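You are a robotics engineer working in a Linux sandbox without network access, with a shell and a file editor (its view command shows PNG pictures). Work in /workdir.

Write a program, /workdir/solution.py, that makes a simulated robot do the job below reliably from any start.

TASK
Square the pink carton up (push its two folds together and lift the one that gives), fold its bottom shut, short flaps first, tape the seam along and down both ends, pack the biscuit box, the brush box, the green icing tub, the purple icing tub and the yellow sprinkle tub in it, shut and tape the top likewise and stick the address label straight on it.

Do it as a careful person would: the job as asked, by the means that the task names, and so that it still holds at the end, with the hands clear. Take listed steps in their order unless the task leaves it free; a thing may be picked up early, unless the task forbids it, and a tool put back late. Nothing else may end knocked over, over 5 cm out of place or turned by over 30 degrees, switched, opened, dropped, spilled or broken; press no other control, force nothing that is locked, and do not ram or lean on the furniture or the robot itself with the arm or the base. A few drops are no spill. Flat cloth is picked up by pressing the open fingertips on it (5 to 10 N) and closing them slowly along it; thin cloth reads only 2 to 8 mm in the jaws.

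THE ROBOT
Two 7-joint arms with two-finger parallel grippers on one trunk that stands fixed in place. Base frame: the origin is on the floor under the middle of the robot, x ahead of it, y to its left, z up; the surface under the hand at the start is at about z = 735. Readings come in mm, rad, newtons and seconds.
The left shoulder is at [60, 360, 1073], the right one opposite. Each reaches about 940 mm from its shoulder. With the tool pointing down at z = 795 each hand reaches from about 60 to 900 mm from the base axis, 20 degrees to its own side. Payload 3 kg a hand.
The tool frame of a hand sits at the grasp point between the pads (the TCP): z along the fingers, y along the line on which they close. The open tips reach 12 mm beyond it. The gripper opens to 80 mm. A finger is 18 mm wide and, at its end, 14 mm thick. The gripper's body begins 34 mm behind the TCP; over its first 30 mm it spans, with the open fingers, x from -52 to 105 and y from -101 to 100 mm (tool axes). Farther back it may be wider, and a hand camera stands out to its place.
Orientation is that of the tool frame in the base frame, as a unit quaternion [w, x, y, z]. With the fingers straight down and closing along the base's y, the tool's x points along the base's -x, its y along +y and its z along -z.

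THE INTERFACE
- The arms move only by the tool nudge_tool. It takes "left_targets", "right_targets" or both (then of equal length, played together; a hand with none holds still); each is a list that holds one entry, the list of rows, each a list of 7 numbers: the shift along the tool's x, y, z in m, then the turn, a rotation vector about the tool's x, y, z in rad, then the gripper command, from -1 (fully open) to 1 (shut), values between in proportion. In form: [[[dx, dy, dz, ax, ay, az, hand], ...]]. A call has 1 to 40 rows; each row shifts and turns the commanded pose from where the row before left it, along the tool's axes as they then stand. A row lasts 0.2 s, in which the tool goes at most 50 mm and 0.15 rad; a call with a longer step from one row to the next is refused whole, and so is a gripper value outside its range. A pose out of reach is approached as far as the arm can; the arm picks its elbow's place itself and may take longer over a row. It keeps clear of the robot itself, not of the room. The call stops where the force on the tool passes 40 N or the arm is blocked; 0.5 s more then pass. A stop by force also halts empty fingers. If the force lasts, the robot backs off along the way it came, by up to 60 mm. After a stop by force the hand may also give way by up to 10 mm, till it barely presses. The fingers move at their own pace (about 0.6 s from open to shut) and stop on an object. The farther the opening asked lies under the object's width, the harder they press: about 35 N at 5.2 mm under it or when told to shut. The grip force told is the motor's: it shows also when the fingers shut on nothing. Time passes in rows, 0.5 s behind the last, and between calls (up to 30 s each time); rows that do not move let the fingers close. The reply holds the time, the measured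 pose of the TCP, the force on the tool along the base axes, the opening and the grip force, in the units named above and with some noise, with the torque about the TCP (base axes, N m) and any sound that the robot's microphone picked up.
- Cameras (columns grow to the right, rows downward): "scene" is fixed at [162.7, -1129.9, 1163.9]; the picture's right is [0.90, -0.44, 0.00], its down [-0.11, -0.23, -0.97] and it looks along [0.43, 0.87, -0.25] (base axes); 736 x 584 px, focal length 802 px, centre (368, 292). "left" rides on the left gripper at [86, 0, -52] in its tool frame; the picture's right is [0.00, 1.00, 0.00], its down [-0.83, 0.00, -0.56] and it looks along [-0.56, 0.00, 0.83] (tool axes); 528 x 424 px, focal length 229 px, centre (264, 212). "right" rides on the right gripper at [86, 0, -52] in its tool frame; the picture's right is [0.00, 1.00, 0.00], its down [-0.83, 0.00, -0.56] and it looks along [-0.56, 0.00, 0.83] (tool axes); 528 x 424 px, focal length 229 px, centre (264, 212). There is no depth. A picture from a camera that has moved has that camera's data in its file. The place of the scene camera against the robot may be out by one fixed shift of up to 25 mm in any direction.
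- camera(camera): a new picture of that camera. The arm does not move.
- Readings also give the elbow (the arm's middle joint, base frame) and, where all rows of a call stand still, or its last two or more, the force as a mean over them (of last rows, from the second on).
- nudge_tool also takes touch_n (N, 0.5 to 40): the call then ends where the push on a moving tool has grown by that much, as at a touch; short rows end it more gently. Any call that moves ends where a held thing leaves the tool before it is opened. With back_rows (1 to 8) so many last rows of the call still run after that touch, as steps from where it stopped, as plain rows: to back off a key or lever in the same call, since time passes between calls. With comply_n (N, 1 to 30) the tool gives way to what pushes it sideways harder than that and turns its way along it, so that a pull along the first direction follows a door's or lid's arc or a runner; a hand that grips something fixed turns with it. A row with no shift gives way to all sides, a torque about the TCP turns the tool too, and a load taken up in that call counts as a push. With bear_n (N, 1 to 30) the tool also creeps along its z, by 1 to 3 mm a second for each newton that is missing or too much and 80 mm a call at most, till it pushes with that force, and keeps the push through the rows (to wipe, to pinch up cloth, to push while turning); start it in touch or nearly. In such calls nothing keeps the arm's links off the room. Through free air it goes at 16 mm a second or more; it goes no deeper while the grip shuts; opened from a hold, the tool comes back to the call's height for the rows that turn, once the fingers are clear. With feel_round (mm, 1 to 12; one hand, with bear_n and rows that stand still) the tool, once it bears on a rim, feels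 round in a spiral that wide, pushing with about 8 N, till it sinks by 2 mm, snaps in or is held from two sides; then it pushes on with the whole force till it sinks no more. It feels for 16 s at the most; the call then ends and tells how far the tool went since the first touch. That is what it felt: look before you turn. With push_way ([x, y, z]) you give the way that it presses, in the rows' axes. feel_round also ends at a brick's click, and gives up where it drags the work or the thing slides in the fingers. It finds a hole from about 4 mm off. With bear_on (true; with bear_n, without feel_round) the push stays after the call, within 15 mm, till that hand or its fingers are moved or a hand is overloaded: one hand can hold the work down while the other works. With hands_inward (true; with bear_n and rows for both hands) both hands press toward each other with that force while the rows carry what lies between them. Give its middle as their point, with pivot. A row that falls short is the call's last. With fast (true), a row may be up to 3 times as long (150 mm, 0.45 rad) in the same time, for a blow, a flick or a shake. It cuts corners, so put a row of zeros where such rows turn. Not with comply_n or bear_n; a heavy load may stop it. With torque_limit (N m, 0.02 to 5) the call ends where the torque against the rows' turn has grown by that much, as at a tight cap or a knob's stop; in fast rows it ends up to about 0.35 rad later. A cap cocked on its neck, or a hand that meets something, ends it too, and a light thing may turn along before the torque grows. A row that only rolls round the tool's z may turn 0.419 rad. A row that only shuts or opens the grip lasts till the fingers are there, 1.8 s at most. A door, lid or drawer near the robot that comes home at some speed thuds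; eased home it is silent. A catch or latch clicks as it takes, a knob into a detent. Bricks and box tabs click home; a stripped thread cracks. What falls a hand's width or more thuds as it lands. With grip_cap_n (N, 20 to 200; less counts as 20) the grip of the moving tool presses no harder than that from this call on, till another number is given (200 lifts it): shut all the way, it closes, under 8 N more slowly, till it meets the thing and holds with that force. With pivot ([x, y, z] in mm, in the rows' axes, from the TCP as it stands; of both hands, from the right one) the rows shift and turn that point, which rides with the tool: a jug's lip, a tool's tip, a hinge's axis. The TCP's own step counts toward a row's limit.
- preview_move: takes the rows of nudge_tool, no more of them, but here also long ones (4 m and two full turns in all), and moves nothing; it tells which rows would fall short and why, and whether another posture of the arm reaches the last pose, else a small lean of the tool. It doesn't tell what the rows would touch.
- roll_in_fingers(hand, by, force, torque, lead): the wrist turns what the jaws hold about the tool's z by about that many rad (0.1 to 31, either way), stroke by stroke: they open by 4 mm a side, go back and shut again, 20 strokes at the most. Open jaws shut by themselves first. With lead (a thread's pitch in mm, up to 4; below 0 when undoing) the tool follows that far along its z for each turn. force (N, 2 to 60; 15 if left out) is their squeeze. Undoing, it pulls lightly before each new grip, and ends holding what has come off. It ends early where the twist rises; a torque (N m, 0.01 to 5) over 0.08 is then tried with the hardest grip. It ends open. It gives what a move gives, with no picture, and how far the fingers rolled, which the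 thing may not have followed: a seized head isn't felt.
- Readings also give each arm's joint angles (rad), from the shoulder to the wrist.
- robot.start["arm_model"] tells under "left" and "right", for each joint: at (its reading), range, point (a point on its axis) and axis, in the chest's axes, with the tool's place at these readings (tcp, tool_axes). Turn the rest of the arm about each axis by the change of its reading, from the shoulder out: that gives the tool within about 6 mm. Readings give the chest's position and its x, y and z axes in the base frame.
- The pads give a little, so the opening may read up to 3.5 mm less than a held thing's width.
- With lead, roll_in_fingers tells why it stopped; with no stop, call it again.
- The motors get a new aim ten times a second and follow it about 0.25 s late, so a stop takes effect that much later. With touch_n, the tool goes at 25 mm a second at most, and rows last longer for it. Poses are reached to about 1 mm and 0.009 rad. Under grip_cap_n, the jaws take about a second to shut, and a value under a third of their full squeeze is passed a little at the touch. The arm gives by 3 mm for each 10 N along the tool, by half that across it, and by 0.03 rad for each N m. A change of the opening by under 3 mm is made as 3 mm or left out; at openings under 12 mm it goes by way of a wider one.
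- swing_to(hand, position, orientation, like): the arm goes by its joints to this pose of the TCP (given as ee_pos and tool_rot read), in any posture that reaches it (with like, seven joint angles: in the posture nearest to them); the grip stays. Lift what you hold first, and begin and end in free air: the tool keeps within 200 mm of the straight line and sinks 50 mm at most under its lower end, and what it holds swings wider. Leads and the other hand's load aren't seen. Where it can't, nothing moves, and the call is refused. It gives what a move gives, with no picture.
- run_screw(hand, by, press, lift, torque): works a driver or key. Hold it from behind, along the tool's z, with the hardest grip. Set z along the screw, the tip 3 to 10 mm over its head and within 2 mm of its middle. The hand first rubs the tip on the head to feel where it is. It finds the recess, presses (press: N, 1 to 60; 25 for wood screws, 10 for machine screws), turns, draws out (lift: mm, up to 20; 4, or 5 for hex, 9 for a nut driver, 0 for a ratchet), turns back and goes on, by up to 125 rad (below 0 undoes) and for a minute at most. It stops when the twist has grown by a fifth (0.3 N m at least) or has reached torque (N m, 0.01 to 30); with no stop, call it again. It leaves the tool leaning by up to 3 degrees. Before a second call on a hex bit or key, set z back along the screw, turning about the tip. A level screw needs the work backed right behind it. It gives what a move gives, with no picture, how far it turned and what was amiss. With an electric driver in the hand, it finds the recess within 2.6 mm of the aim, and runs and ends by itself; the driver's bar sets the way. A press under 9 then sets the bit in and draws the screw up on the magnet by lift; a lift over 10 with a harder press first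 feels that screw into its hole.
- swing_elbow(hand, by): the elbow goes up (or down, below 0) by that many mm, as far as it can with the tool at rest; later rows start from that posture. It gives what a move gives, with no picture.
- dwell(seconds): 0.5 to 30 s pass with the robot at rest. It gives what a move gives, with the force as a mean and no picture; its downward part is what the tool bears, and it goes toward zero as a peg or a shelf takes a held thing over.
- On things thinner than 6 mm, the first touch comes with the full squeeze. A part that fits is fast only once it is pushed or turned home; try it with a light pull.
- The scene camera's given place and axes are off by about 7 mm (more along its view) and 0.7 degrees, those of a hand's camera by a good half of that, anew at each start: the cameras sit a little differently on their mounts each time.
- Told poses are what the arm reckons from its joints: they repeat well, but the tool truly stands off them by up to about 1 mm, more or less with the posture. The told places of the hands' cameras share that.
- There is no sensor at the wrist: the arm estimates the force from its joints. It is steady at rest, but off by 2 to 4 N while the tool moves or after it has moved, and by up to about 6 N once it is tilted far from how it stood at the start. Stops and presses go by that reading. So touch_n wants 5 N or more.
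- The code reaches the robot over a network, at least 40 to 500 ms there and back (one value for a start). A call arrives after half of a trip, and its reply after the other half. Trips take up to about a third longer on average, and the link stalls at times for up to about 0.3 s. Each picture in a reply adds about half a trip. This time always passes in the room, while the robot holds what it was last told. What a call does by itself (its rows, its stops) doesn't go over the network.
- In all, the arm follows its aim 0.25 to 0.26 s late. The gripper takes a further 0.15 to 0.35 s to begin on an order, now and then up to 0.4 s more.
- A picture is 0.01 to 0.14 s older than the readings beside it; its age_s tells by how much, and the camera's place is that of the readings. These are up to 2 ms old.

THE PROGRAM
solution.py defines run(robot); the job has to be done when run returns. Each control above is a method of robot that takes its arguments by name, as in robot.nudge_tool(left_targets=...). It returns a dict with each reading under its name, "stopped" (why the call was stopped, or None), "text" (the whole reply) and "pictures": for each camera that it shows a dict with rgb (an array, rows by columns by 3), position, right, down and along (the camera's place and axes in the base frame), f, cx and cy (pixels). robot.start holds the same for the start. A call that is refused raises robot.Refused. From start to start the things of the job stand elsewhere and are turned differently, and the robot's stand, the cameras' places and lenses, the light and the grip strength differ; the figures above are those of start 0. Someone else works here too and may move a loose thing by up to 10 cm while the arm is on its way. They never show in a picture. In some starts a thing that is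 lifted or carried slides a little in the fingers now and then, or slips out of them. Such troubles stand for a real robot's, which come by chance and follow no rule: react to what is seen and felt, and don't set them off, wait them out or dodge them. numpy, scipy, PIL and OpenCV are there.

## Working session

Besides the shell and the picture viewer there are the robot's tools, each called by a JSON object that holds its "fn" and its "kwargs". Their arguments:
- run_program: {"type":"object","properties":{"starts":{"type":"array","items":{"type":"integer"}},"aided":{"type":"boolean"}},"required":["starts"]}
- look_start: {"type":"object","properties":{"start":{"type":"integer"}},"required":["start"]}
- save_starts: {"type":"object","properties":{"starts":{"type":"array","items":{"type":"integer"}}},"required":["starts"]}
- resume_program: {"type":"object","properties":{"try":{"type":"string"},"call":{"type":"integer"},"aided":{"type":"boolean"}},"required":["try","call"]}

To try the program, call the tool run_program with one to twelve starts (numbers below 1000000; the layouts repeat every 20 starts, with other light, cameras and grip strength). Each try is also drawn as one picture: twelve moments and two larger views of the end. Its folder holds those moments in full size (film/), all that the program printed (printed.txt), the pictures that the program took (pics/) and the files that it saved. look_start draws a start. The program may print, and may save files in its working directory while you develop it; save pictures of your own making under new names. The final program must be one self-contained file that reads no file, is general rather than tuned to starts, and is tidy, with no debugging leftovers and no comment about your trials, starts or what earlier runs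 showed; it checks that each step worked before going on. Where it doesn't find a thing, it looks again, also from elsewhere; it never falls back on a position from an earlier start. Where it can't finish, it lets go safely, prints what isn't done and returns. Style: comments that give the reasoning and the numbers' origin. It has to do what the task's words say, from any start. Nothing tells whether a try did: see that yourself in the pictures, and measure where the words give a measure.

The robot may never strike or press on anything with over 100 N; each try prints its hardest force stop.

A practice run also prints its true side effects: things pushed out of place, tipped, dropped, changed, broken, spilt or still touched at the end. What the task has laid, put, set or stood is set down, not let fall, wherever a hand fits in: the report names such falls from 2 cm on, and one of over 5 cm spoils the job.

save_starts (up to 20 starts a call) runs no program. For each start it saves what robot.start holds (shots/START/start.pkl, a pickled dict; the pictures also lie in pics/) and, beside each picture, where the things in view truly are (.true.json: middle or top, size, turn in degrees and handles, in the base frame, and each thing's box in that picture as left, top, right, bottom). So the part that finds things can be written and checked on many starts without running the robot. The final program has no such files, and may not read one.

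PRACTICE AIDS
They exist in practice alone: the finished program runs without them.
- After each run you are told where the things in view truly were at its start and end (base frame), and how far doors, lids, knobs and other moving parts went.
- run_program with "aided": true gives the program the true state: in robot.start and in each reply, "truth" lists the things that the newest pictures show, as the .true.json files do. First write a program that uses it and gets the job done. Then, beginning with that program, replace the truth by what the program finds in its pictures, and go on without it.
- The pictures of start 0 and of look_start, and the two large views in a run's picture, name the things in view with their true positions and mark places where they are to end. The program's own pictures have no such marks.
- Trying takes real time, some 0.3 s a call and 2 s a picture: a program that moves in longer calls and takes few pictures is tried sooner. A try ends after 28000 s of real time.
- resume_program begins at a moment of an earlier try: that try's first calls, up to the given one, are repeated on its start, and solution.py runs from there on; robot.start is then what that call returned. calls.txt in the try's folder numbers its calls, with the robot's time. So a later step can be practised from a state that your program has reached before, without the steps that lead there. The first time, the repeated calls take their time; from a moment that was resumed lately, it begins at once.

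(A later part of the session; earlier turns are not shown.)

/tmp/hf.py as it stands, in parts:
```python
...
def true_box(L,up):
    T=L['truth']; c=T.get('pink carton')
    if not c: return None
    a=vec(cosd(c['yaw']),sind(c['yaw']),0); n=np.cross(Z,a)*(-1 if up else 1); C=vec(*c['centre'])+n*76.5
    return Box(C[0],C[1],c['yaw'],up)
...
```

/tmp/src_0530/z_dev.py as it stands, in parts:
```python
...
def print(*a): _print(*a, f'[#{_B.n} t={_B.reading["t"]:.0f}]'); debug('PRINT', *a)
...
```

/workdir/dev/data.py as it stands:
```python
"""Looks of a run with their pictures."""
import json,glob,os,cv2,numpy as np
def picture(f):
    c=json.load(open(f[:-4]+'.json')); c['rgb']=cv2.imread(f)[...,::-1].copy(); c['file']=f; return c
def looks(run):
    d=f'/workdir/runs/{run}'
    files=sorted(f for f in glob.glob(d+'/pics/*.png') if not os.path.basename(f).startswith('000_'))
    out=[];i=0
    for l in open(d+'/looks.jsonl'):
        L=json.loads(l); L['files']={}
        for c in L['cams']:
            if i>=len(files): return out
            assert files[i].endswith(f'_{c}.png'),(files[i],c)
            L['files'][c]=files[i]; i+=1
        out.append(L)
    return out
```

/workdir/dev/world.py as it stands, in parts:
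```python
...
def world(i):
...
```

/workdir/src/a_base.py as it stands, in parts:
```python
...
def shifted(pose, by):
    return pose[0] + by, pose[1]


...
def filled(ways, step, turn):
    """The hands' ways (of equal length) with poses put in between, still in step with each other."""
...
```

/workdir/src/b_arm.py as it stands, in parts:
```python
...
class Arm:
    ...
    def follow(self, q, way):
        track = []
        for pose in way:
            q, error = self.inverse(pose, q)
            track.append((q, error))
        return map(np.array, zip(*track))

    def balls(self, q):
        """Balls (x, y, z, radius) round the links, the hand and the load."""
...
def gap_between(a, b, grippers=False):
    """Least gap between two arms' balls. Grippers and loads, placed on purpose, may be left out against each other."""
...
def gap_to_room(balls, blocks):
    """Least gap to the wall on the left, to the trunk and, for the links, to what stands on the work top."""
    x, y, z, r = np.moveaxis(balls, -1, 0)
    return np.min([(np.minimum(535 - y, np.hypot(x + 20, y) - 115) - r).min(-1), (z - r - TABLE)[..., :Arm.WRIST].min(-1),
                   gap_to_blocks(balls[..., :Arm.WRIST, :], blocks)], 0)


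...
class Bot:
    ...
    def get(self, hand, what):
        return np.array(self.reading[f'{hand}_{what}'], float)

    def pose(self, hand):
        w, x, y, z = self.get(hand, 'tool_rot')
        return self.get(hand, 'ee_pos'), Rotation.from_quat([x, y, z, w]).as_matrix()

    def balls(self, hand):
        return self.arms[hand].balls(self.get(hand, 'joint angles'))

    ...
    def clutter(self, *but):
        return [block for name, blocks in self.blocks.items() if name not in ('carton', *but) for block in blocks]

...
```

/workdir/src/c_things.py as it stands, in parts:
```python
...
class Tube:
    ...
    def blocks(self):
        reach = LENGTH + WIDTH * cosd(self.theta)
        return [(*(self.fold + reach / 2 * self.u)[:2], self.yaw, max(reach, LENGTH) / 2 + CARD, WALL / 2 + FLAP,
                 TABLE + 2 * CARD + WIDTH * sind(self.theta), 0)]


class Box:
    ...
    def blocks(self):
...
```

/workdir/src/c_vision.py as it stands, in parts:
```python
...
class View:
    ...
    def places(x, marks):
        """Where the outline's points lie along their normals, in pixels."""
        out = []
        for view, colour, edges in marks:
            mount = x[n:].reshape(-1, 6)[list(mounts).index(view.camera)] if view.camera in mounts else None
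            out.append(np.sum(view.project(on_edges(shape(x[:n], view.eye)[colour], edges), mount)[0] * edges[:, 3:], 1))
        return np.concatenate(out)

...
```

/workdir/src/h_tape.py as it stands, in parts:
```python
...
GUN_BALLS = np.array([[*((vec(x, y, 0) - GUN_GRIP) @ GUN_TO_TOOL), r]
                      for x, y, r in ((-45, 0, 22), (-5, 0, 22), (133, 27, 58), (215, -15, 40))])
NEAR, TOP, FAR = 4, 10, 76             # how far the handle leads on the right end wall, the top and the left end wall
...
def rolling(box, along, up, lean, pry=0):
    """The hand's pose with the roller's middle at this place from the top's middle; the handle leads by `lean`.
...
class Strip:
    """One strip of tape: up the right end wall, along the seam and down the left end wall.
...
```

```bash
cd /workdir && sed -n 560,700p runs/078_start134/log.txt | grep -v "heard: rip" | cut -c1-170 | awk 'NR<30 || NR>85'; cat src/z_dev.py
```

```text
   #552 work_place [440. -55.] 
#553 1002s ready<take_gun R[ 480 -300 1140] F[-1  0  2] w49.8
#554 1005s ready<take_gun R[ 423 -463 1014] F[-1 -1  2] w49.8
#555 1006s close_in<take_gun R[ 422 -463  884] F[-1  0  1] w49.8
   #556 find tape gun [ 366. -462.    1.] 0.84/128 err [-1.  -0.4 -0.1] 
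#557 1008s close_in<take_gun R[ 421 -461  819] F[0 1 2] w49.8
   #558 find tape gun [ 383. -462.  181.] 0.70/69 0.47/74 1.00/69 err [16.1 -0.2 -0.3] BAD
#559 1014s close_in<take_gun R[ 329 -463  819] F[ 1 -1  0] w49.8
   #560 find tape gun [ 362. -462.    1.] 0.44/70 1.00/73 err [-4.9  0.1  0.1] BAD
PRINT While taping the top: the tape gun has been moved.
#561 1018s lift<withdraw R[ 329 -463  984] F[0 0 0] w49.8
#562 1022s ready<rest R[ 480 -300 1140] F[-1 -1  1] w49.8
   #565 carton [438. -58.  89.   1.  92.  92.  32.  32.] 0.82/387 err [-0.2 -2.1 -0.  -0.2] true [93. 94. 33. 32.] 
   #565 find tape gun [ 368. -464.    1.] 0.82/230 err [ 0.8 -2.2  0.1] 
   #565 find label [529. 246.   0.] 0.76/54 err [-1.2  1.2  0.1] 
   #565 work_place [440. -55.] 
#566 1026s ready<take_gun R[ 423 -463 1014] F[ 0 -1  1] w49.8
#567 1028s close_in<take_gun R[ 422 -463  884] F[ 0 -1  2] w49.8
   #568 find tape gun [ 366. -462.    1.] 0.83/128 err [-0.8 -0.5 -0.1] 
#569 1030s close_in<take_gun R[ 420 -461  819] F[ 0 -1  1] w49.8
   #570 find tape gun [ 369. -462.    1.] 0.85/136 err [ 1.7 -0.5 -0.3] 
#571 1032s take_gun<seal R[ 422 -461  794] F[0 0 1] w49.8
#572 1034s take_gun<seal R[ 422 -462  764] F[0 0 2] w49.8
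#573 1036s jaws<take R[ 422 -462  764] F[ 1 -1  2] w21.8
#574 1038s take_gun<seal R[ 422 -462  784] F[ 1 -1 -5] w21.8
#575 1040s take_gun<seal R[ 423 -462 1013] F[-1  0 -4] w21.8
   ready score 0.1
#576 1042s ready<rest L[ 581  420 1200] F[ 0 -1  1] w79.9
   ready score 0.08
   #631 carton [442. -45.  88.  -0.  92.  92.  90.  90.] 0.80/287 err [-0.7 -0.3 -0.4 -1.5] true [93. 94. 90. 90.] 
#632 1155s down_left_wall<lay R[455 250 906] F[ 1  1 -1] w21.8
#633 1156s press<down_left_wall R[455 248 906] F[ 1  1 -3] w21.8
#634 1157s press<down_left_wall R[455 247 906] F[ 1  1 -4] w21.8
#635 1159s press<down_left_wall R[455 246 906] F[ 0  2 -4] w21.8
#636 1160s press<down_left_wall R[455 244 906] F[ 0  2 -3] w21.8
#637 1161s press<down_left_wall R[454 243 906] F[ 1  2 -3] w21.8
#638 1162s press<down_left_wall R[454 242 906] F[ 1  5 -3] w21.8
#639 1164s down_left_wall<lay R[454 242 896] F[ 1  5 -1] w21.8
#640 1167s down_left_wall<lay R[453 242 885] F[0 5 0] w21.8
#641 1169s down_left_wall<lay R[453 241 876] F[1 6 0] w21.8
#642 1171s down_left_wall<lay R[453 241 865] F[1 6 0] w21.8
#643 1173s cut<down_left_wall R[453 231 883] F[ 0  7 -2] w21.8
#644 1176s cut<down_left_wall R[453 212 909] F[ 1  6 -2] w21.8
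   >> heard: snap, rip, snap, rip
#645 1179s down_left_wall<lay R[453 219 940] F[-1  0 -3] w21.8
#646 1181s down_left_wall<lay L[541 -57 956] F[0 0 1] w79.9
   ready score 0.1
#647 1185s ready<rest L[ 580  420 1200] F[2 0 0] w79.9
#648 1192s down_left_wall<lay R[ 431 -266 1150] F[ 1  1 -3] w21.8
   >> heard: snap
   >> swing_to refused: it found no way there; nothing moved
   >> swing_to refused: it found no way there; nothing moved
#649 1195s ready<put_gun_back R[ 430 -264 1262] F[-1  0 -3] w21.8
   >> swing_to refused: it found no way there; nothing moved
#650 1197s ready<put_gun_back R[ 430 -265 1372] F[ 0  1 -4] w21.8
   >> swing_to refused: it found no way there; nothing moved
   >> swing_to refused: it found no way there; nothing moved
   >> swing_to refused: it found no way there; nothing moved
   route right 0 0
   route right 0 0
   route right 0 0
   >> swing_to refused: it found no way there; nothing moved
   route right 0 0
   route right 0 0
   route right 0 0
   route right 1 -21
   >> swing_to refused: it found no way there; nothing moved
PRINT While taping the top: the arms find no way to their places.
   >> swing_to refused: it found no way there; nothing moved
   >> swing_to refused: it found no way there; nothing moved
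   >> swing_to refused: it found no way there; nothing moved
   route right 0 0
   >> swing_to refused: it found no way there; nothing moved


# ---- development only
import json, time, traceback
np.set_printoptions(precision=1, suppress=True, linewidth=200)
_LOG = open('log.txt', 'w'); _LOOKS = open('looks.jsonl', 'w')
def debug(*a):
    _LOG.write(' '.join(str(x) for x in a) + '\n'); _LOG.flush()
_print = print
def print(*a): _print(*a, f'[#{_B.n} t={_B.reading["t"]:.0f}]'); debug('PRINT', *a)
def _wrap(owner, name):
    def deco(new):
        old = owner[name] if isinstance(owner, dict) else getattr(owner, name)
        f = lambda *a, **k: new(old, *a, **k)
        owner.__setitem__(name, f) if isinstance(owner, dict) else setattr(owner, name, f)
    return deco
G = globals()
@_wrap(Bot, '__init__')
def _(old, self, robot):
    global _B
    old(self, robot); self.truth = {}; self.n = 0; self.step = ''; _B = self
@_wrap(Bot, 'call')
def _(old, b, control, **kw):
    try: rep = old(b, control, **kw)
    except Trouble as e:
        debug('   >>', str(e)[:200]); raise
    b.n += 1
    for t in rep.get('truth') or []: b.truth[t['name']] = t
    if control != 'camera':
        hs = [h for h in HANDS if h + '_targets' in kw or kw.get('hand') == h]
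        where = '<'.join(f.name for f in traceback.extract_stack()[::-1] if f.name not in ('_', '<lambda>', 'call', 'go', 'move', 'shift', 'run', 'carry_out', '<genexpr>', 'swing'))
        debug(f"#{b.n} {b.reading['t']:.0f}s", '<'.join(where.split('<')[:2]), *(f"{h[0].upper()}{b.get(h,'ee_pos').round().astype(int)} F{b.get(h,'contact_force').round().astype(int)} w{b.get(h,'grip_width')}" for h in hs))
    for l in rep['text'].split('\n'):
        if not any(l.startswith(k) for k in ('t:', 'left_', 'right_', 'chest', 'left joints', 'right joints', 'taken', 'hardest press', 'stops so far')): debug('   >>', l[:300])
    return rep
@_wrap(Bot, 'route')
def _(old, b, hand, *a):
    gap, route = old(b, hand, *a)
    if gap < 12: debug('   route', hand, len(route), round(gap))
    return gap, route
@_wrap(Bot, 'ready')
def _(old, b, ways, jaws=None, **k):
    s = b.score(ways, **k)
    if s < 0.12: debug('   ready score', round(s, 2))
    return old(b, ways, jaws, **k)
@_wrap(G, 'look')
def _(old, b, *cams, **k):
    b.truth = {}; V = old(b, *cams, **k)
    _LOOKS.write(json.dumps({'n': b.n, 'kind': traceback.extract_stack()[-3].name, 'step': b.step, 'cams': cams or CAMERAS, 'truth': b.truth, 'mounts': b.mounts,
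                             'reading': {k: v for k, v in b.reading.items() if k.startswith(('left_', 'right_')) or k == 't'}}, default=lambda a: np.asarray(a).tolist()) + '\n'); _LOOKS.flush()
    return V
_FITS = []
@_wrap(G, 'fit')
def _(old, *a, **k):
    r = old(*a, **k); _FITS.append(f'{r[1]:.2f}/{r[2]}'); return r
def _fits():
    s = ' '.join(_FITS); _FITS.clear(); return s
def true_carton(T, standing):
    th = ([T[n]['now'] for n in T if n.endswith(('left wall', 'right wall'))] + [180 - T[n]['now'] for n in T if n.endswith('back wall')] + [np.nan])[0]
    if 'pink carton' not in T: return None
    c = T['pink carton']; a = vec(cosd(c['yaw']), sind(c['yaw']), 0)
    if not standing: return vec(*(vec(*c['centre']) - 105 * a)[:2], c['yaw'], th)
    up = c['centre'][2] < 845; t0 = 90 if np.isnan(th) else th; n = np.cross(Z, a) * (-1 if up else 1)
    C = vec(*c['centre']) + n * (1.5 + 75 * sind(t0)) + a * 75 * cosd(t0); box = Box(C[0], C[1], c['yaw'], up, 0, [np.nan] * 4)
    for name, t in T.items():
        if name.endswith('top flap' if up else 'bottom flap'):
            d = vec(*t['pivot']) - box.rim
            box.flaps[('left' if d @ box.s > 0 else 'right') if abs(d @ box.s) > 50 else ('far' if d @ box.f > 0 else 'near')] = t['now']
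    box.skew = (90 - th) * np.sign((a @ box.s) * (n @ box.f)); return box.numbers()
@_wrap(G, 'find_carton')
def _(old, b, views):
    ok = old(b, views); t = true_carton(b.truth, bool(b.box)); x = (b.box or b.tube).numbers() if ok else None
    e = None if t is None or x is None else x - t
    debug(f'   #{b.n} carton', x if x is None else x.round(), _fits(), *([] if e is None else ['err', e[:4], 'true', t[4:].round(), 'BAD' * bool(np.abs(e[:2]).max() > 3 and b.lessons)])); return ok
@_wrap(G, 'find')
def _(old, b, name, views):
    ok = old(b, name, views); t = b.truth.get({'tape gun': 'red tape gun', 'label': 'address label'}.get(name, name)); e = []
    if ok and t:
        e = b.places[name] - vec(*t.get('handles', [t['centre']])[0][:2], t['yaw'] + 90 * (name == 'label')); e[2] = wrap(e[2], 180) * (not name.endswith('tub')); e = ['err', e, 'BAD' * bool(np.abs(e).max() > (3 if len(views) < 3 else 5))]
    debug(f'   #{b.n} find', name, b.places[name].round() if ok else None, _fits(), *e); return ok
@_wrap(G, 'see_held')
def _(old, b, hand, *c):
    s = old(b, hand, *c); name, place, grip = b.held[hand]; t = b.truth.get({'tape gun': 'red tape gun'}.get(name, name)); p, R = b.pose(hand); e = []
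    if t: e = ['true', grip[1].T @ (vec(*place[:2], TABLE + (GOODS[name][2] / 2 if name in GOODS else 29)) - grip[0]) - R.T @ (vec(*t.get('handles', [t['centre']])[0]) - p)]
    debug(f'   #{b.n} held', name, s, _fits(), *e); return s
@_wrap(G, 'lies_inside')
def _(old, b, name, views):
    ok = old(b, name, views); t = b.truth.get(name); box = b.box
    debug(f'   #{b.n} inside', name, ok, *([vec((vec(*t['centre']) - box.rim) @ box.s, (vec(*t['centre']) - box.rim) @ box.f, t['centre'][2]).round(), 'tilt', t['tilt']] if t else [])); return ok
for _n in ('taped', 'label_on_top', 'work_place'):
    @_wrap(G, _n)
    def _(old, b, *a, _n=_n):
        r = old(b, *a); debug(f'   #{b.n}', _n, r.numbers()[:2] if isinstance(r, Box) else r, _fits())
        if _n == 'label_on_top' and r is not None: d = vec(*r[:2], 0) - b.box.foot(-TABLE); print('label at', vec(d @ b.box.s, d @ b.box.f, r[2] - b.box.yaw))
        return r
@_wrap(G, 'learn_mounts')
def _(old, b, views):
    try: old(b, views)
    finally: debug('   mounts', b.mounts, _fits())
@_wrap(G, 'carry_out')
def _(old, b, words, step):
    b.step = words; debug('=====', words, b.n, b.reading['t'], 'cpu', round(time.process_time()))
    try: return old(b, words, step)
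    except Exception:
        debug(traceback.format_exc()); raise
```

```bash
cd /workdir && ls runs/078_start133 runs/078_start133/film | head -40; sed -n 425,466p runs/078_start133/log.txt | grep -v "heard: rip" | cut -c1-170
```

```text
runs/078_start133:
calls.txt
film
film.png
log.txt
looks.jsonl
pics
printed.txt
solution.py

runs/078_start133/film:
00_0s.png
01_68s.png
02_140s.png
03_295s.png
04_452s.png
05_558s.png
06_689s.png
07_829s.png
08_887s.png
09_993s.png
10_1061s.png
11_1158s.png
   >> swing_to refused: it found no way there; nothing moved
#448 1025s ready<lay R[ 480 -300 1249] F[-1 -2 -4] w22.0
   >> swing_to refused: it found no way there; nothing moved
#449 1027s ready<lay R[ 480 -300 1140] F[-1 -2 -3] w22.0
   >> swing_to refused: it found no way there; nothing moved
#450 1034s ready<lay R[ 473 -278 1153] F[-1 -2 -4] w22.0
#451 1036s ready<lay R[ 473 -277 1152] F[-2 -2 -4] w22.0
#452 1039s ready<hold_flaps L[ 472   -3 1029] F[ 0 -1  2] w80.2
   #454 carton [475. -77.  89.   1.  92.  92.  31.  34.] 0.83/341 err [ 1.3 -1.3  0.4 -0.2] true [93. 94. 31. 34.] 
#455 1042s hold_flaps<lay L[456  -2 955] F[-1  0  1] w80.2
#456 1050s hold_flaps<lay L[476  -2 856] F[-2  1 15] w79.0
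#457 1053s hold_flaps<lay L[476  10 853] F[ 0  0 13] w80.2
   #459 carton [478. -78.  88.   1.  92.  92.  90.  90.] 0.78/169 err [ 1.6 -1.5 -0.1 -0.4] true [93. 94. 90. 90.] 
#460 1057s jaws<hold_flaps L[476  10 853] F[ 0  1 12] w55.9
#461 1060s up_right_wall<lay R[ 474 -245  975] F[-1 -2 -4] w22.0
   #463 held tape gun [-0.2 -2.1 -0.2] 0.60/113 0.60/113 0.60/113 true [-0.1  0.4  0.5]
#464 1065s up_right_wall<lay R[ 472 -221  975] F[-2 -4 -4] w22.0
#465 1067s up_right_wall<lay R[ 472 -217  975] F[-2 -6 -4] w22.0
#466 1068s up_right_wall<lay R[ 472 -218  975] F[-3 -8 -3] w22.0
#467 1070s up_right_wall<lay R[ 472 -218  975] F[-2 -8 -4] w22.0
#468 1072s up_right_wall<lay R[ 472 -218  975] F[-3 -8 -4] w22.4
#469 1074s up_right_wall<lay R[ 472 -219  975] F[-3 -7 -3] w23.2
#470 1076s up_right_wall<lay R[ 472 -218  984] F[-2 -7 -4] w23.2
#471 1078s up_right_wall<lay R[ 472 -218  994] F[-1 -8 -4] w23.6
#472 1080s up_right_wall<lay R[ 472 -217 1005] F[-1 -7 -4] w23.6
#473 1083s up_right_wall<lay R[ 472 -218 1014] F[-1 -6 -5] w23.6
#474 1087s up_right_wall<lay R[ 473 -219 1046] F[-2 -2 -6] w22.0
   #476 carton [479. -72.  89.   0.  92.  92.  90.  90.] 0.72/109 0.77/109 err [ 1.3 -3.1 -0.4 -0.7] true [93. 94. 90. 90.] BAD
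#477 1093s along_seam<lay R[ 477 -166 1047] F[-2 -3 -4] w22.0
#478 1094s press<along_seam R[ 476 -166 1045] F[-2 -2 -3] w22.0
#479 1096s press<along_seam R[ 476 -166 1043] F[-2 -2 -3] w22.0
#480 1098s press<along_seam R[ 476 -166 1042] F[-2 -2 -3] w22.0
#481 1099s press<along_seam R[ 476 -166 1041] F[-2 -2 -3] w22.0
#482 1101s press<along_seam R[ 476 -166 1039] F[-2 -2 -3] w22.0
#483 1103s press<along_seam R[ 476 -166 1037] F[-2 -2 -3] w22.0
#484 1104s press<along_seam R[ 476 -166 1036] F[-2 -2  1] w22.0
#485 1106s press<along_seam R[ 476 -166 1036] F[-2 -2  4] w22.0
#486 1109s along_seam<lay R[ 476 -140 1036] F[-1 -5  6] w22.0
```

```bash
cd /workdir && cat dev/rep.py | head -50; cat dev/w12.py; cat /tmp/sc.py; cat dev/world.py
```

```text
"""Replays the looks of a run: views(run) yields (look record, views)."""
exec(open('/workdir/dev/world.py').read()); exec(open('/workdir/dev/data.py').read())
def replay(run, want=lambda L: True):
    b=Bot(Rb(int(run.split('start')[1]))); first=True
    for L in looks(run):
        if not (want(L) or first or len(b.casts)<3): continue
        b.reading.update(L['reading']); b.mounts={c:np.array(m) for c,m in L['mounts'].items()}
        b.call=lambda control,camera: {'pictures':{camera:picture(L['files'][camera])}}
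        V=look(b,*L['cams'],loads=False); first=False
        if want(L): yield b,L,V
def tplace(L,name):
    t=L['truth'].get({'tape gun':'red tape gun','label':'address label'}.get(name,name))
    return None if not t else vec(*t.get('handles',[t['centre']])[0][:2],t['yaw']+90*(name=='label'))
def overlay(v,shape,place,colour):
    im=np.clip(v.rgb*150,0,255).astype(np.uint8)[...,::-1].copy(); m=v.mask(colour)
    im2=im.copy(); im2[m>0.5]=(0.5*im2[m>0.5]+(127,0,127)).astype(np.uint8); im2[v.clear<0.5]//=3
    if place is not None:
        for c,s in shape(place,v.eye).items():
            e,at=v.outline(s,3)
            for a in at: cv2.circle(im2,tuple(map(int,a)),1,(0,255,0),-1)
    return np.hstack([im,im2])
exec(open('/workdir/dev/world.py').read())
for i in range(20):
    b=world(i)
    if 'tape gun' not in b.places: continue
    b.box=work_place(b,False); b.box.flaps.update(far=40,near=40); b.blocks['carton']=b.box.blocks()
    arm=b.arms['right']; gw=gun_way(b.places['tape gun']); S=Strip(b)
    o=b.options({'right':gw},alone=True); q0=o[0][1]['right']; del b.blocks['tape gun']; arm.load=GUN_BALLS
    b.reading['right_joint angles']=q0
    o2=b.options({'right':S.course()},alone=True); q1=o2[0][1]['right']
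    tr=np.linspace(q0,q1,12); p,R,_,_=arm.forward(tr); way=list(zip(p,R))
    s=b.score({'right':way+S.course()},stay=('right',),alone=True)
    trk,_=arm.follow(q0[None],filled({'right':way},40,0.15)['right'])
    # a fixed via instead
    def via(g): 
        a,c=gw[0],S.course()[0]
        return [a,((a[0]+c[0])/2,rot(Y,-20)@rot(Z,80)@a[1]@np.eye(3)),c]
    full=gw[::-1]+via(0)[1:]+S.course()
    o3=b.options({'right':gw+full},alone=True)
    print(i,b.box.rim[:2],'pick',round(o[0][0],2),'swing',round(o2[0][0],2),q1,'rows',round(s,2),trk[-1,0],'whole',round(o3[0][0],2),o3[0][1]['right'])
exec(open('/tmp/hf.py').read().split('ims=[]')[0])
for run in sorted(glob.glob('/workdir/runs/077_*')):
    i=int(run.split('start')[1]); b=world(i%20)
    for l in open(run+'/looks.jsonl'):
        L=json.loads(l)
        if L['kind']=='hold_flaps':
            b.reading.update(L['reading']); b.box=true_box(L,False); b.blocks.pop('tape gun',None); b.arms['right'].load=GUN_BALLS; S=Strip(b)
            o=b.options({'right':S.course()},alone=True)
            print(i, round(b.score({'right':S.course()},stay=('right',),alone=True),2), b.get('right','joint angles'), 'best',round(o[0][0],2),o[0][1]['right']); break
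import sys, glob, json, pickle, time
for f in sorted(glob.glob('/workdir/src/[a-y]_*.py')): exec(open(f).read())
np.set_printoptions(precision=1, suppress=True, linewidth=200)
def heading(v): return np.degrees(np.arctan2(v[1], v[0]))
class Rb:
    def __init__(s,i): s.start=pickle.load(open(f'/workdir/shots/{i%20}/start.pkl','rb'))
def things(i):
    seen={}
    for f in sorted(glob.glob(f'/workdir/shots/{i}/pics/000_*.true.json')):
        for t in json.load(open(f))['things']: seen[t['name']]=t
    for d in sorted(glob.glob(f'/workdir/runs/*_start{i}/looks.jsonl')):
        for l in list(open(d))[:3]:
            l=json.loads(l)
            if l['n']<16:
                for n,t in l['truth'].items(): seen.setdefault(n,t)
    return seen
def true_tube(T):
    if 'pink carton' in T:
        c = T['pink carton']; u = vec(cosd(c['yaw']), sind(c['yaw']), 0); o = vec(*c['centre'])
    else:
        w = T['pink carton back wall']; v = vec(*w['axis']) * np.sign(w['axis'][0]); u = np.cross(v, Z); o = vec(*w['centre']) - u * 150
    return Tube(*(o - 105 * u)[:2], heading(u), 2)
def world(i):
    b=Bot(Rb(i)); T=things(i); b.missing=[]
    for name in (*GOODS,'tape gun','label'):
        t=T.get({'tape gun': 'red tape gun', 'label': 'address label'}.get(name, name))
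        if not t: b.missing.append(name); continue
        note(b,name,vec(*t.get('handles',[t['centre']])[0][:2], t['yaw']+90*(name=='label')))
    b.tube=true_tube(T); b.edge=(b.tube.fold+180*b.tube.u)[0]-150; b.T=T
    return b
```

View /workdir/runs/078_start133/film/10_1061s.png

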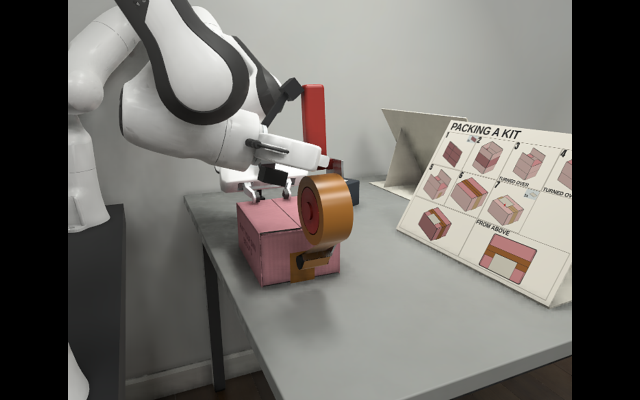

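```bash
cd /workdir && cat /tmp/hf.py | head -20; cat > /tmp/a1.py <<'E'
exec(open('/tmp/hf.py').read().split('ims=[]')[0])
np.set_printoptions(precision=2)
for run in sorted(glob.glob('/workdir/runs/07[78]_*')):
    i=int(run.split('start')[1]); b=world(i%20)
    for l in open(run+'/looks.jsonl'):
        L=json.loads(l)
        if L['kind']=='along_seam':
            b.reading.update(L['reading']); b.box=true_box(L,False); b.blocks.pop('tape gun',None); b.arms['right'].load=GUN_BALLS; S=Strip(b)
            ql,qr=b.get('left','joint angles'),b.get('right','joint angles')
            tr,_=b.arms['right'].follow(qr[None],filled({'r':[b.pose('right'),rolling(b.box,-96,20,TOP),rolling(b.box,10,10,TOP)]},20,.1)['r'])
            br=b.arms['right'].balls(tr[-1,0])
            p=b.pose('left'); w=[p,shifted(p,30*Z+20*b.box.s),shifted(p,130*Z+170*b.box.s+100*X)]
            tl,_=b.arms['left'].follow(ql[None],filled({'r':w},20,.1)['r'])
            bl=b.arms['left'].balls(tl[:,0])
            print(i,L['step'][11:],b.box.rim[:2].round(),'ql',ql,'qr',qr,'arms',gap_between(bl,br)[:4].round(),'room',gap_to_room(bl,b.clutter())[:4].round(), 'label',b.places['label'][:2].round())
E
python3 /tmp/a1.py
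```

```text
exec(open('/workdir/dev/rep.py').read())
import re
def true_box(L,up):
    T=L['truth']; c=T.get('pink carton')
    if not c: return None
    a=vec(cosd(c['yaw']),sind(c['yaw']),0); n=np.cross(Z,a)*(-1 if up else 1); C=vec(*c['centre'])+n*76.5
    return Box(C[0],C[1],c['yaw'],up)
ims=[]
for run in sorted(glob.glob('/workdir/runs/07[57]_*')):
    run=run.split('/')[-1]; k=0
    for b,L,V in replay(run, lambda L: L['kind']=='hold_flaps'):
        up='top' in L['step']; box=true_box(L,up)
        if box is None: print(run,'no truth'); continue
        v=V[0]; above=box.top + grid(np.arange(10, 81, 10), (-45, 45), 35) @ rot(Z, box.yaw).T
        at=v.project(above)[0]; m=sample(v.mask('pink'),at).mean(1)
        fl=[round(t['now']) for n,t in L['truth'].items() if n.endswith(('back','front')[0]+(' top flap' if up else ' bottom flap')) or n.endswith('front'+(' top flap' if up else ' bottom flap'))]
        print(run,L['n'],up,m.round(2),fl)
        if m.max()>0.3 and k<1:
            k+=1; im=np.clip(v.rgb*150,0,255).astype(np.uint8)[...,::-1].copy(); mk=v.mask('pink')>0.5; im2=im.copy(); im2[mk]=(0,255,0)
            for a in at.reshape(-1,2): cv2.circle(im2,tuple(map(int,a)),1,(255,0,0),-1)
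118 bottom [438. -63.] ql [ 0.33  0.08  0.24  2.52  1.77  0.78 -2.51] qr [ 0.7  -0.78 -0.29  2.9  -2.11  0.6  -1.09] arms [52. 61. 72. 88.] room [116. 112. 108. 107.] label [551. 240.]
119 bottom [443.   2.] ql [ 0.19  0.02  0.21  2.59  1.63  0.89 -2.52] qr [ 0.29 -0.61  0.28  2.76 -1.95  0.46 -0.9 ] arms [52. 62. 73. 89.] room [111. 109. 107. 107.] label [601. 339.]
120 bottom [509. -43.] ql [-0.14  0.25  0.59  2.35  1.53  0.76 -2.43] qr [ 0.39 -0.46 -0.01  2.65 -2.2   0.46 -0.84] arms [49. 59. 70. 88.] room [103. 104. 105. 105.] label [811. 202.]
121 bottom [451. -42.] ql [ 0.16  0.08  0.35  2.52  1.72  0.8  -2.51] qr [ 0.78 -0.69 -0.32  2.83 -2.08  0.62 -1.09] arms [52. 61. 73. 88.] room [113. 111. 109. 109.] label [575. 345.]
122 bottom [459.  -1.] ql [ 0.26  0.06  0.14  2.56  1.63  0.88 -2.51] qr [ 0.76 -0.56 -0.18  2.75 -2.05  0.67 -0.99] arms [54. 63. 74. 89.] room [113. 110. 108. 107.] label [630. 345.]
123 bottom [506. -43.] ql [-0.13  0.23  0.58  2.36  1.57  0.75 -2.44] qr [ 0.41 -0.46 -0.03  2.64 -2.21  0.44 -0.85] arms [53. 62. 74. 90.] room [104. 105. 106. 106.] label [728. 268.]
125 bottom [510. -41.] ql [-0.13  0.24  0.57  2.34  1.5   0.77 -2.42] qr [ 0.34 -0.45  0.06  2.63 -2.19  0.46 -0.82] arms [51. 60. 72. 89.] room [103. 104. 105. 105.] label [642. 274.]
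126 bottom [436. -83.] ql [ 0.29  0.1   0.32  2.49  1.81  0.73 -2.51] qr [ 0.59 -0.79 -0.28  2.9  -2.22  0.5  -1.03] arms [53. 62. 74. 89.] room [116. 113. 109. 108.] label [560. 237.]
127 bottom [479. -51.] ql [ 0.14  0.15  0.35  2.43  1.67  0.78 -2.47] qr [ 0.55 -0.56 -0.16  2.74 -2.22  0.49 -0.9 ] arms [53. 62. 73. 89.] room [114. 113. 111. 110.] label [636. 270.]
128 bottom [499. -45.] ql [-0.09  0.21  0.55  2.38  1.57  0.76 -2.45] qr [ 0.46 -0.48 -0.06  2.67 -2.21  0.49 -0.85] arms [54. 63. 74. 91.] room [106. 106. 107. 107.] label [726. 233.]
129 bottom [441. -93.] ql [ 0.23  0.13  0.41  2.46  1.8   0.71 -2.5 ] qr [ 0.64 -0.83 -0.36  2.91 -2.19  0.53 -1.11] arms [51. 60. 72. 87.] room [116. 113. 111. 110.] label [590. 284.]
130 bottom [508. -41.] ql [-0.13  0.23  0.58  2.37  1.58  0.74 -2.45] qr [ 0.48 -0.45 -0.1   2.63 -2.26  0.46 -0.84] arms [52. 61. 72. 88.] room [104. 105. 106. 106.] label [662. 273.]
130 top [664. -54.] ql [-0.2   0.5   0.67  2.27  1.54  0.63 -2.61] qr [ 0.12 -0.34  0.31  2.7  -2.4   0.56 -0.49] arms [62. 67. 73. 83.] room [90. 90. 90. 90.] label [662. 273.]
131 bottom [567. -45.] ql [-0.05  0.36  0.46  2.17  1.39  0.79 -2.34] qr [ 0.73 -0.3  -0.37  2.5  -2.28  0.53 -0.85] arms [49. 59. 71. 89.] room [106. 105. 105. 104.] label [695. 291.]
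131 top [734. -47.] ql [-0.12  0.61  0.54  2.05  1.32  0.69 -2.44] qr [ 0.53 -0.15 -0.16  2.53 -2.4   0.63 -0.6 ] arms [58. 60. 65. 74.] room [96. 95. 94. 92.] label [695. 291.]
132 bottom [508. -43.] ql [-0.12  0.25  0.57  2.34  1.5   0.78 -2.43] qr [ 0.45 -0.46 -0.04  2.65 -2.18  0.5  -0.86] arms [52. 61. 72. 90.] room [104. 104. 105. 105.] label [770. 215.]
133 bottom [506. -43.] ql [-0.12  0.23  0.57  2.36  1.57  0.75 -2.44] qr [ 0.58 -0.47 -0.19  2.65 -2.22  0.52 -0.89] arms [53. 62. 73. 90.] room [104. 105. 106. 106.] label [711. 234.]
133 top [630. -70.] ql [-0.61  0.88  1.2   2.34  1.31  0.18 -2.6 ] qr [ 0.13 -0.49  0.28  2.81 -2.38  0.52 -0.5 ] arms [56. 61. 66. 77.] room [16. 13. 11. 10.] label [711. 234.]
134 bottom [439. -72.] ql [ 0.28  0.1   0.3   2.5   1.76  0.77 -2.5 ] qr [ 0.35 -0.74  0.01  2.86 -2.17  0.4  -0.89] arms [53. 64. 75. 90.] room [116. 112. 109. 108.] label [530. 245.]
134 top [595. -48.] ql [-0.08  0.35  0.59  2.45  1.73  0.71 -2.72] qr [ 0.07 -0.62  0.48  2.89 -2.21  0.48 -0.51] arms [52. 56. 63. 71.] room [104. 104. 104. 104.] label [530. 245.]
135 bottom [503. -84.] ql [-0.34  0.37  0.91  2.3   1.51  0.57 -2.42] qr [ 0.53 -0.55 -0.25  2.71 -2.33  0.48 -0.86] arms [51. 60. 72. 88.] room [84. 86. 90. 91.] label [619. 203.]
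137 bottom [570. -44.] ql [-0.07  0.38  0.47  2.15  1.37  0.79 -2.33] qr [ 0.25 -0.28  0.08  2.47 -2.25  0.42 -0.78] arms [48. 59. 71. 88.] room [105. 104. 104. 103.] label [748. 240.]
137 bottom [574. -46.] ql [-0.08  0.38  0.49  2.15  1.38  0.77 -2.33] qr [ 0.55 -0.28 -0.21  2.48 -2.23  0.48 -0.87] arms [47. 58. 70. 88.] room [104. 103. 103. 102.] label [748. 240.]
137 top [733. -63.] ql [-0.14  0.61  0.57  2.08  1.33  0.67 -2.44] qr [ 0.58 -0.16 -0.22  2.53 -2.41  0.61 -0.61] arms [72. 76. 81. 90.] room [94. 93. 92. 91.] label [748. 240.]
138 bottom [439. -74.] ql [ 0.29  0.1   0.29  2.49  1.77  0.77 -2.51] qr [ 0.46 -0.75 -0.11  2.87 -2.13  0.45 -0.99] arms [54. 64. 75. 90.] room [116. 113. 110. 108.] label [551. 240.]
138 top [612. -77.] ql [-0.34  0.54  0.92  2.37  1.71  0.48 -2.76] qr [ 0.13 -0.54  0.28  2.86 -2.46  0.5  -0.43] arms [58. 63. 70. 79.] room [74. 74. 75. 76.] label [551. 240.]
139 bottom [480. -42.] ql [ 0.03  0.16  0.43  2.43  1.6   0.81 -2.47] qr [ 0.56 -0.56 -0.12  2.74 -2.12  0.55 -0.94] arms [55. 64. 75. 91.] room [111. 110. 110. 110.] label [601. 339.]
139 top [595. -41.] ql [-0.01  0.35  0.52  2.43  1.71  0.73 -2.71] qr [ 0.1  -0.61  0.44  2.89 -2.2   0.51 -0.53] arms [42. 45. 51. 60.] room [110. 108. 108. 107.] label [601. 339.]
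141 bottom [458. -33.] ql [ 0.14  0.1   0.31  2.49  1.62  0.84 -2.49] qr [ 0.47 -0.63  0.02  2.79 -2.    0.53 -0.98] arms [52. 62. 73. 88.] room [113. 112. 110. 110.] label [575. 345.]
141 top [600. -49.] ql [-0.06  0.35  0.55  2.44  1.69  0.73 -2.7 ] qr [ 0.06 -0.58  0.5   2.86 -2.19  0.5  -0.52] arms [57. 62. 69. 77.] room [106. 105. 105. 105.] label [575. 345.]
146 bottom [439. -43.] ql [ 0.21  0.07  0.3   2.54  1.7   0.82 -2.51] qr [ 0.68 -0.72 -0.19  2.87 -2.02  0.62 -1.06] arms [54. 63. 74. 90.] room [113. 111. 108. 108.] label [560. 237.]
```

```bash
cd /workdir && cat > /tmp/a2.py <<'E'
exec(open('/tmp/hf.py').read().split('ims=[]')[0])
np.set_printoptions(precision=2)
for run in ('078_start133','078_start138','078_start135'):
    i=int(run.split('start')[1]); b=world(i%20)
    for l in open('/workdir/runs/'+run+'/looks.jsonl'):
        L=json.loads(l)
        if L['kind'] in('along_seam','hold_flaps'):
            b.reading.update(L['reading']); b.box=true_box(L,'top' in L['step'])
            ql,qr=b.get('left','joint angles'),b.get('right','joint angles')
            print(i,L['n'],L['kind'],b.box.rim.round(),ql,qr,b.get('left','elbow'),b.get('right','elbow'))
            if L['kind']=='along_seam' and i==133: print(b.balls('left')[:9].round())
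E
python3 /tmp/a2.py; cat src/g_carry.py
```

```text
133 119 hold_flaps [505. -43. 912.] [-0.12  0.23  0.57  2.36  1.57  0.75 -2.45] [ 0.35 -0.63 -0.19  2.56 -2.    0.2  -1.2 ] [ 203.1  332.1 1365. ] [ -47.2 -417.1 1375.9]
133 136 along_seam [506. -43. 912.] [-0.12  0.23  0.57  2.36  1.57  0.75 -2.44] [ 0.58 -0.47 -0.19  2.65 -2.22  0.52 -0.89] [ 204.1  332.1 1364.7] [  10.1 -411.  1392. ]
[[ 108.  366. 1278.   65.]
 [ 204.  332. 1365.   70.]
 [ 303.  283. 1347.   60.]
 [ 347.  251. 1267.   58.]
 [ 457.  193. 1226.   36.]
 [ 506.  158. 1137.   50.]
 [ 444.  182. 1093.   55.]
 [ 497.  247. 1053.   46.]
 [ 499.  219. 1035.   52.]]
133 459 hold_flaps [477. -75. 839.] [-0.61  0.88  1.2   2.33  1.31  0.18 -2.59] [ 0.01 -0.72  0.12  2.69 -2.56  0.13 -0.47] [ 319.  449. 1251.] [ -86.  -351.1 1365.1]
133 476 along_seam [478. -68. 839.] [-0.61  0.88  1.2   2.34  1.31  0.18 -2.6 ] [ 0.13 -0.49  0.28  2.81 -2.38  0.52 -0.5 ] [ 319.  449. 1251.] [ -22.2 -347.  1389. ]
[[ 193.  454. 1207.   65.]
 [ 319.  449. 1251.   70.]
 [ 405.  381. 1223.   60.]
 [ 413.  308. 1162.   58.]
 [ 490.  206. 1131.   36.]
 [ 499.  125. 1061.   50.]
 [ 431.  147. 1026.   55.]
 [ 477.  214.  979.   46.]
 [ 477.  186.  962.   52.]]
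138 130 hold_flaps [439. -74. 912.] [ 0.29  0.1   0.29  2.49  1.77  0.77 -2.51] [ 0.05 -0.89 -0.06  2.76 -1.83 -0.   -1.36] [ 158.9  304.9 1379.3] [-132.8 -375.  1336. ]
138 147 along_seam [439. -74. 912.] [ 0.29  0.1   0.29  2.49  1.77  0.77 -2.51] [ 0.46 -0.75 -0.11  2.87 -2.13  0.45 -0.99] [ 160.1  305.3 1379. ] [ -75.2 -437.1 1360.3]
138 458 hold_flaps [458. -78. 839.] [-0.34  0.54  0.93  2.37  1.72  0.47 -2.77] [-0.   -0.76  0.14  2.71 -2.65  0.09 -0.38] [ 275.1  366.9 1319. ] [-100.2 -347.9 1358. ]
138 475 along_seam [458. -77. 839.] [-0.34  0.54  0.92  2.37  1.71  0.48 -2.76] [ 0.13 -0.54  0.28  2.86 -2.46  0.5  -0.43] [ 275.   366.9 1317.9] [ -37. -350. 1385.]
135 127 hold_flaps [503. -87. 912.] [-0.34  0.38  0.92  2.3   1.52  0.57 -2.43] [ 0.24 -0.66 -0.21  2.56 -2.12  0.09 -1.13] [ 234.9  353.1 1348.9] [ -60.9 -408.  1373.1]
135 144 along_seam [503. -84. 912.] [-0.34  0.37  0.91  2.3   1.51  0.57 -2.42] [ 0.53 -0.55 -0.25  2.71 -2.33  0.48 -0.86] [ 235.   353.1 1348.9] [ -13.  -426.9 1383.8]


# ---------------------------------------------------------------- moving the carton

def footprint(box):
    return outline([box.foot(15) + END * i * box.s + 78 * j * box.f for i, j in ((1, 1), (1, -1), (-1, -1), (-1, 1))])


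def best_place(b, upright, nearest, hands_for, room_at):
    """Square to the robot and near where both arms work best, with 15 mm of room round carton and hands if that can be."""
    def merit(box):
        room = min(gap_to_blocks(footprint(box), b.clutter()) - 10, gap_to_blocks(hand_balls(hands_for(box), 80), b.clutter()))
        return min(room, room_at(box), 15) - np.hypot(box.rim[0] - 510, 1.5 * (box.rim[1] + 45 + 10 * upright)) / 15

    boxes = [Box(x, y, 90, upright, 0, [90] * 4) for x in range(nearest, 640, 10) for y in range(-95, 6, 10) if x > b.edge + 80]
    return Box(*max(boxes, key=merit).numbers()[:3], upright)


def work_place(b, upright):
    """Where the carton is shut and taped. The arms need it at least 440 mm ahead for that."""
    peeling = hand_balls(peel_way(b.places['label'])[1:3], 50)

    def hands_for(box):
        if upright:
            return clasp(box.rim - 14 * Z, 90, 0, 14)
        return clasp(box.foot(146) + 37 * box.f, 90, 30, 14) + clasp(box.top - 75 * Z, 90, 180, 14)

    def room_at(box):
        return min(gap_to_blocks(taping_balls(box), b.blocks['label']), gap_to_blocks(peeling, box.blocks()) if upright else 15)

    return best_place(b, upright, 440, hands_for, room_at)


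def clasp(middle, yaw, roll, gap, pitch=7):
    """Both hands with their fingertips flat on the end walls, `gap` off them; at roll 0 the cameras are up.

    Only the tips' flat ends have grip on card, so the hands slope by no more than 7 degrees while they hold.
    """
    s, pitch = vec(cosd(yaw), sind(yaw), 0), pitch * cosd(roll)
    poses = []
    for out in (s, -s):
        up = rot(s, roll) @ Z
        R = frame(-out * cosd(pitch) - up * sind(pitch), up)
        poses.append((middle + out * (END + gap + 9 * sind(abs(pitch))) - R[:, 2] * TIP, R))
    return poses


def roll_ways(start, end, height=965):
    """Clasps the carton, lifts it, rolls it and sets it down; start and end are (middle, yaw, roll) of the clasp."""
    def at(place, rise, gap, pitch=7):
        return clasp(place[0] + rise * Z, *place[1:], gap, pitch)

    # 5 mm of overlap a side presses with some 15 N; at 965 mm the corners swing clear of the goods.
    rolling = [[a + (b - a) * k for a, b in zip(start, end)] for k in np.linspace(0, 1, 11)]
    stages = {'near': [at(start, 190, 50, 25), at(start, 0, 14)], 'press': [at(start, 0, -5), at(start, 15, -5)],
              'roll': [at(place, height - place[0][2], -5) for place in rolling] + [at(end, 12, -5)],
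              'set': [at(end, 0, -5), at(end, 0, 14)], 'away': [at(end, 210, 50, 25)]}
    return {name: paired(moments) for name, moments in stages.items()}


def roll_carton(b, choices_for, goal, opening):
    """Takes the carton to the goal by the best of the ways that `choices_for` makes for it as it is seen."""
    def merit(stages):
        room = min(gap_to_blocks(hand_balls(way, opening), b.clutter()) for way in joined(stages).values())
        return min(b.score(joined(stages)), 0.15) + min(room, 15) / 100

    choices = choices_for(b.box or b.tube)
    best = max(range(len(choices)), key=lambda k: merit(choices[k]))
    b.ready(joined(choices[best]), opening)
    stages = choices_for(see_carton(b))[best]
    b.go(stages['near'], step=30, turn=0.12)
    b.go(stages['press'], step=5)
    try:
        b.go(stages['roll'], step=25, turn=0.12)
    except Trouble:                                        # it is not left in the air: back the way it came
        ways = joined(stages)
        reached = min(range(2, 16), key=lambda k: steps_between(b.aim['left'], ways['left'][k], 1, 0.005))
        b.go({hand: way[max(reached - 1, 2):0:-1] for hand, way in ways.items()}, step=10, turn=0.08)
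        raise
    b.box = goal
    b.go(stages['set'], step=4)
    b.go(stages['away'], step=35, turn=0.12)
    see_carton(b)


def upend(b):
    """Stands the squared tube bottom up.

    The clasp is high and 20 mm toward the bottom flaps, which keeps the hands above the goods at both ends.
    """
    def choice(tube, up, roll):
        start = tube.fold + (LENGTH / 2 + (up - CARD) * cosd(tube.theta)) * tube.u - 20 * tube.v + up * Z
        end = goal.foot(FLAP + WALL / 2 + 21) + (up - CARD - WIDTH / 2) * goal.f
        return roll_ways((start, tube.yaw + 180, roll), (end, goal.yaw, roll + 90))

    def choices_for(tube):
        return [choice(tube, up, roll) for up in (115, 127) for roll in (-90, -60, -45, -30, -135, -180)]

    if not b.box:
        goal = work_place(b, False)
        roll_carton(b, choices_for, goal, 20)


def turn_over(b):
    """The clasp begins as low as the cameras, which hang down then, allow. The wrists still end lower than the feeder."""
    def choices_for(box):
        return [roll_ways((box.top - 75 * Z, box.yaw, -180), (goal.foot(76), goal.yaw, 0))]

    if not b.box.upright:
        # Nearer than 440 mm the arms get cramped, so the carton goes there only to keep a wrist off something.
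        goal = best_place(b, True, 410, lambda box: clasp(box.foot(76), 90, 0, 14), lambda box: 6 if box.rim[0] >= 440 else 2)
        roll_carton(b, choices_for, goal, 80)


def recentre(b):
    """Lifts a carton that has been moved away back to its work place, unless splayed flaps cover its end walls."""
    def choices_for(box):
        return [roll_ways((box.rim - 14 * Z, box.yaw, 0), (goal.rim - 14 * Z, goal.yaw, 0), box.rim[2])]

    goal = work_place(b, b.box.upright)
    goal.flaps = b.box.flaps
    if min(goal.flaps[side] for side in HANDS) > -15 and (np.linalg.norm(goal.rim - b.box.rim) > 40 or abs(b.box.yaw - 90) > 12):
        roll_carton(b, choices_for, goal, 80)


def shove(b, goal):
    """Slides the open carton to the goal, with two fingers against a wall from inside; they also square it to the robot."""
    for axis, half in (('f', WIDTH / 2), ('s', LENGTH / 2)):
        def to_go(box):
            return (goal.rim - box.rim) @ getattr(box, axis) * getattr(box, axis)

        def way_for(box):
            out = unit(to_go(box))
            R = frame(-Z, -rot(Z, goal.yaw - box.yaw) @ out)
            start = box.rim - 11 * Z + (half - 9) * out
            end = start + to_go(box) - 8 * out
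            return [(p, R) for p in (start - 12 * out + 120 * Z, start - 12 * out, end + 8 * out, end, end + 120 * Z)]

        if np.linalg.norm(to_go(b.box)) > 12:
            hand = max(HANDS, key=lambda hand: b.score({hand: way_for(b.box)}, alone=True))
            b.park(other(hand))
            b.ready({hand: way_for(b.box)}, 80)
            way = way_for(see_carton(b))
            b.move(hand, *way[:2], step=20)
            b.box.rim = b.box.rim + to_go(b.box)
            b.move(hand, *way[2:4], step=8)
            b.move(hand, way[4])
            see_carton(b)
```

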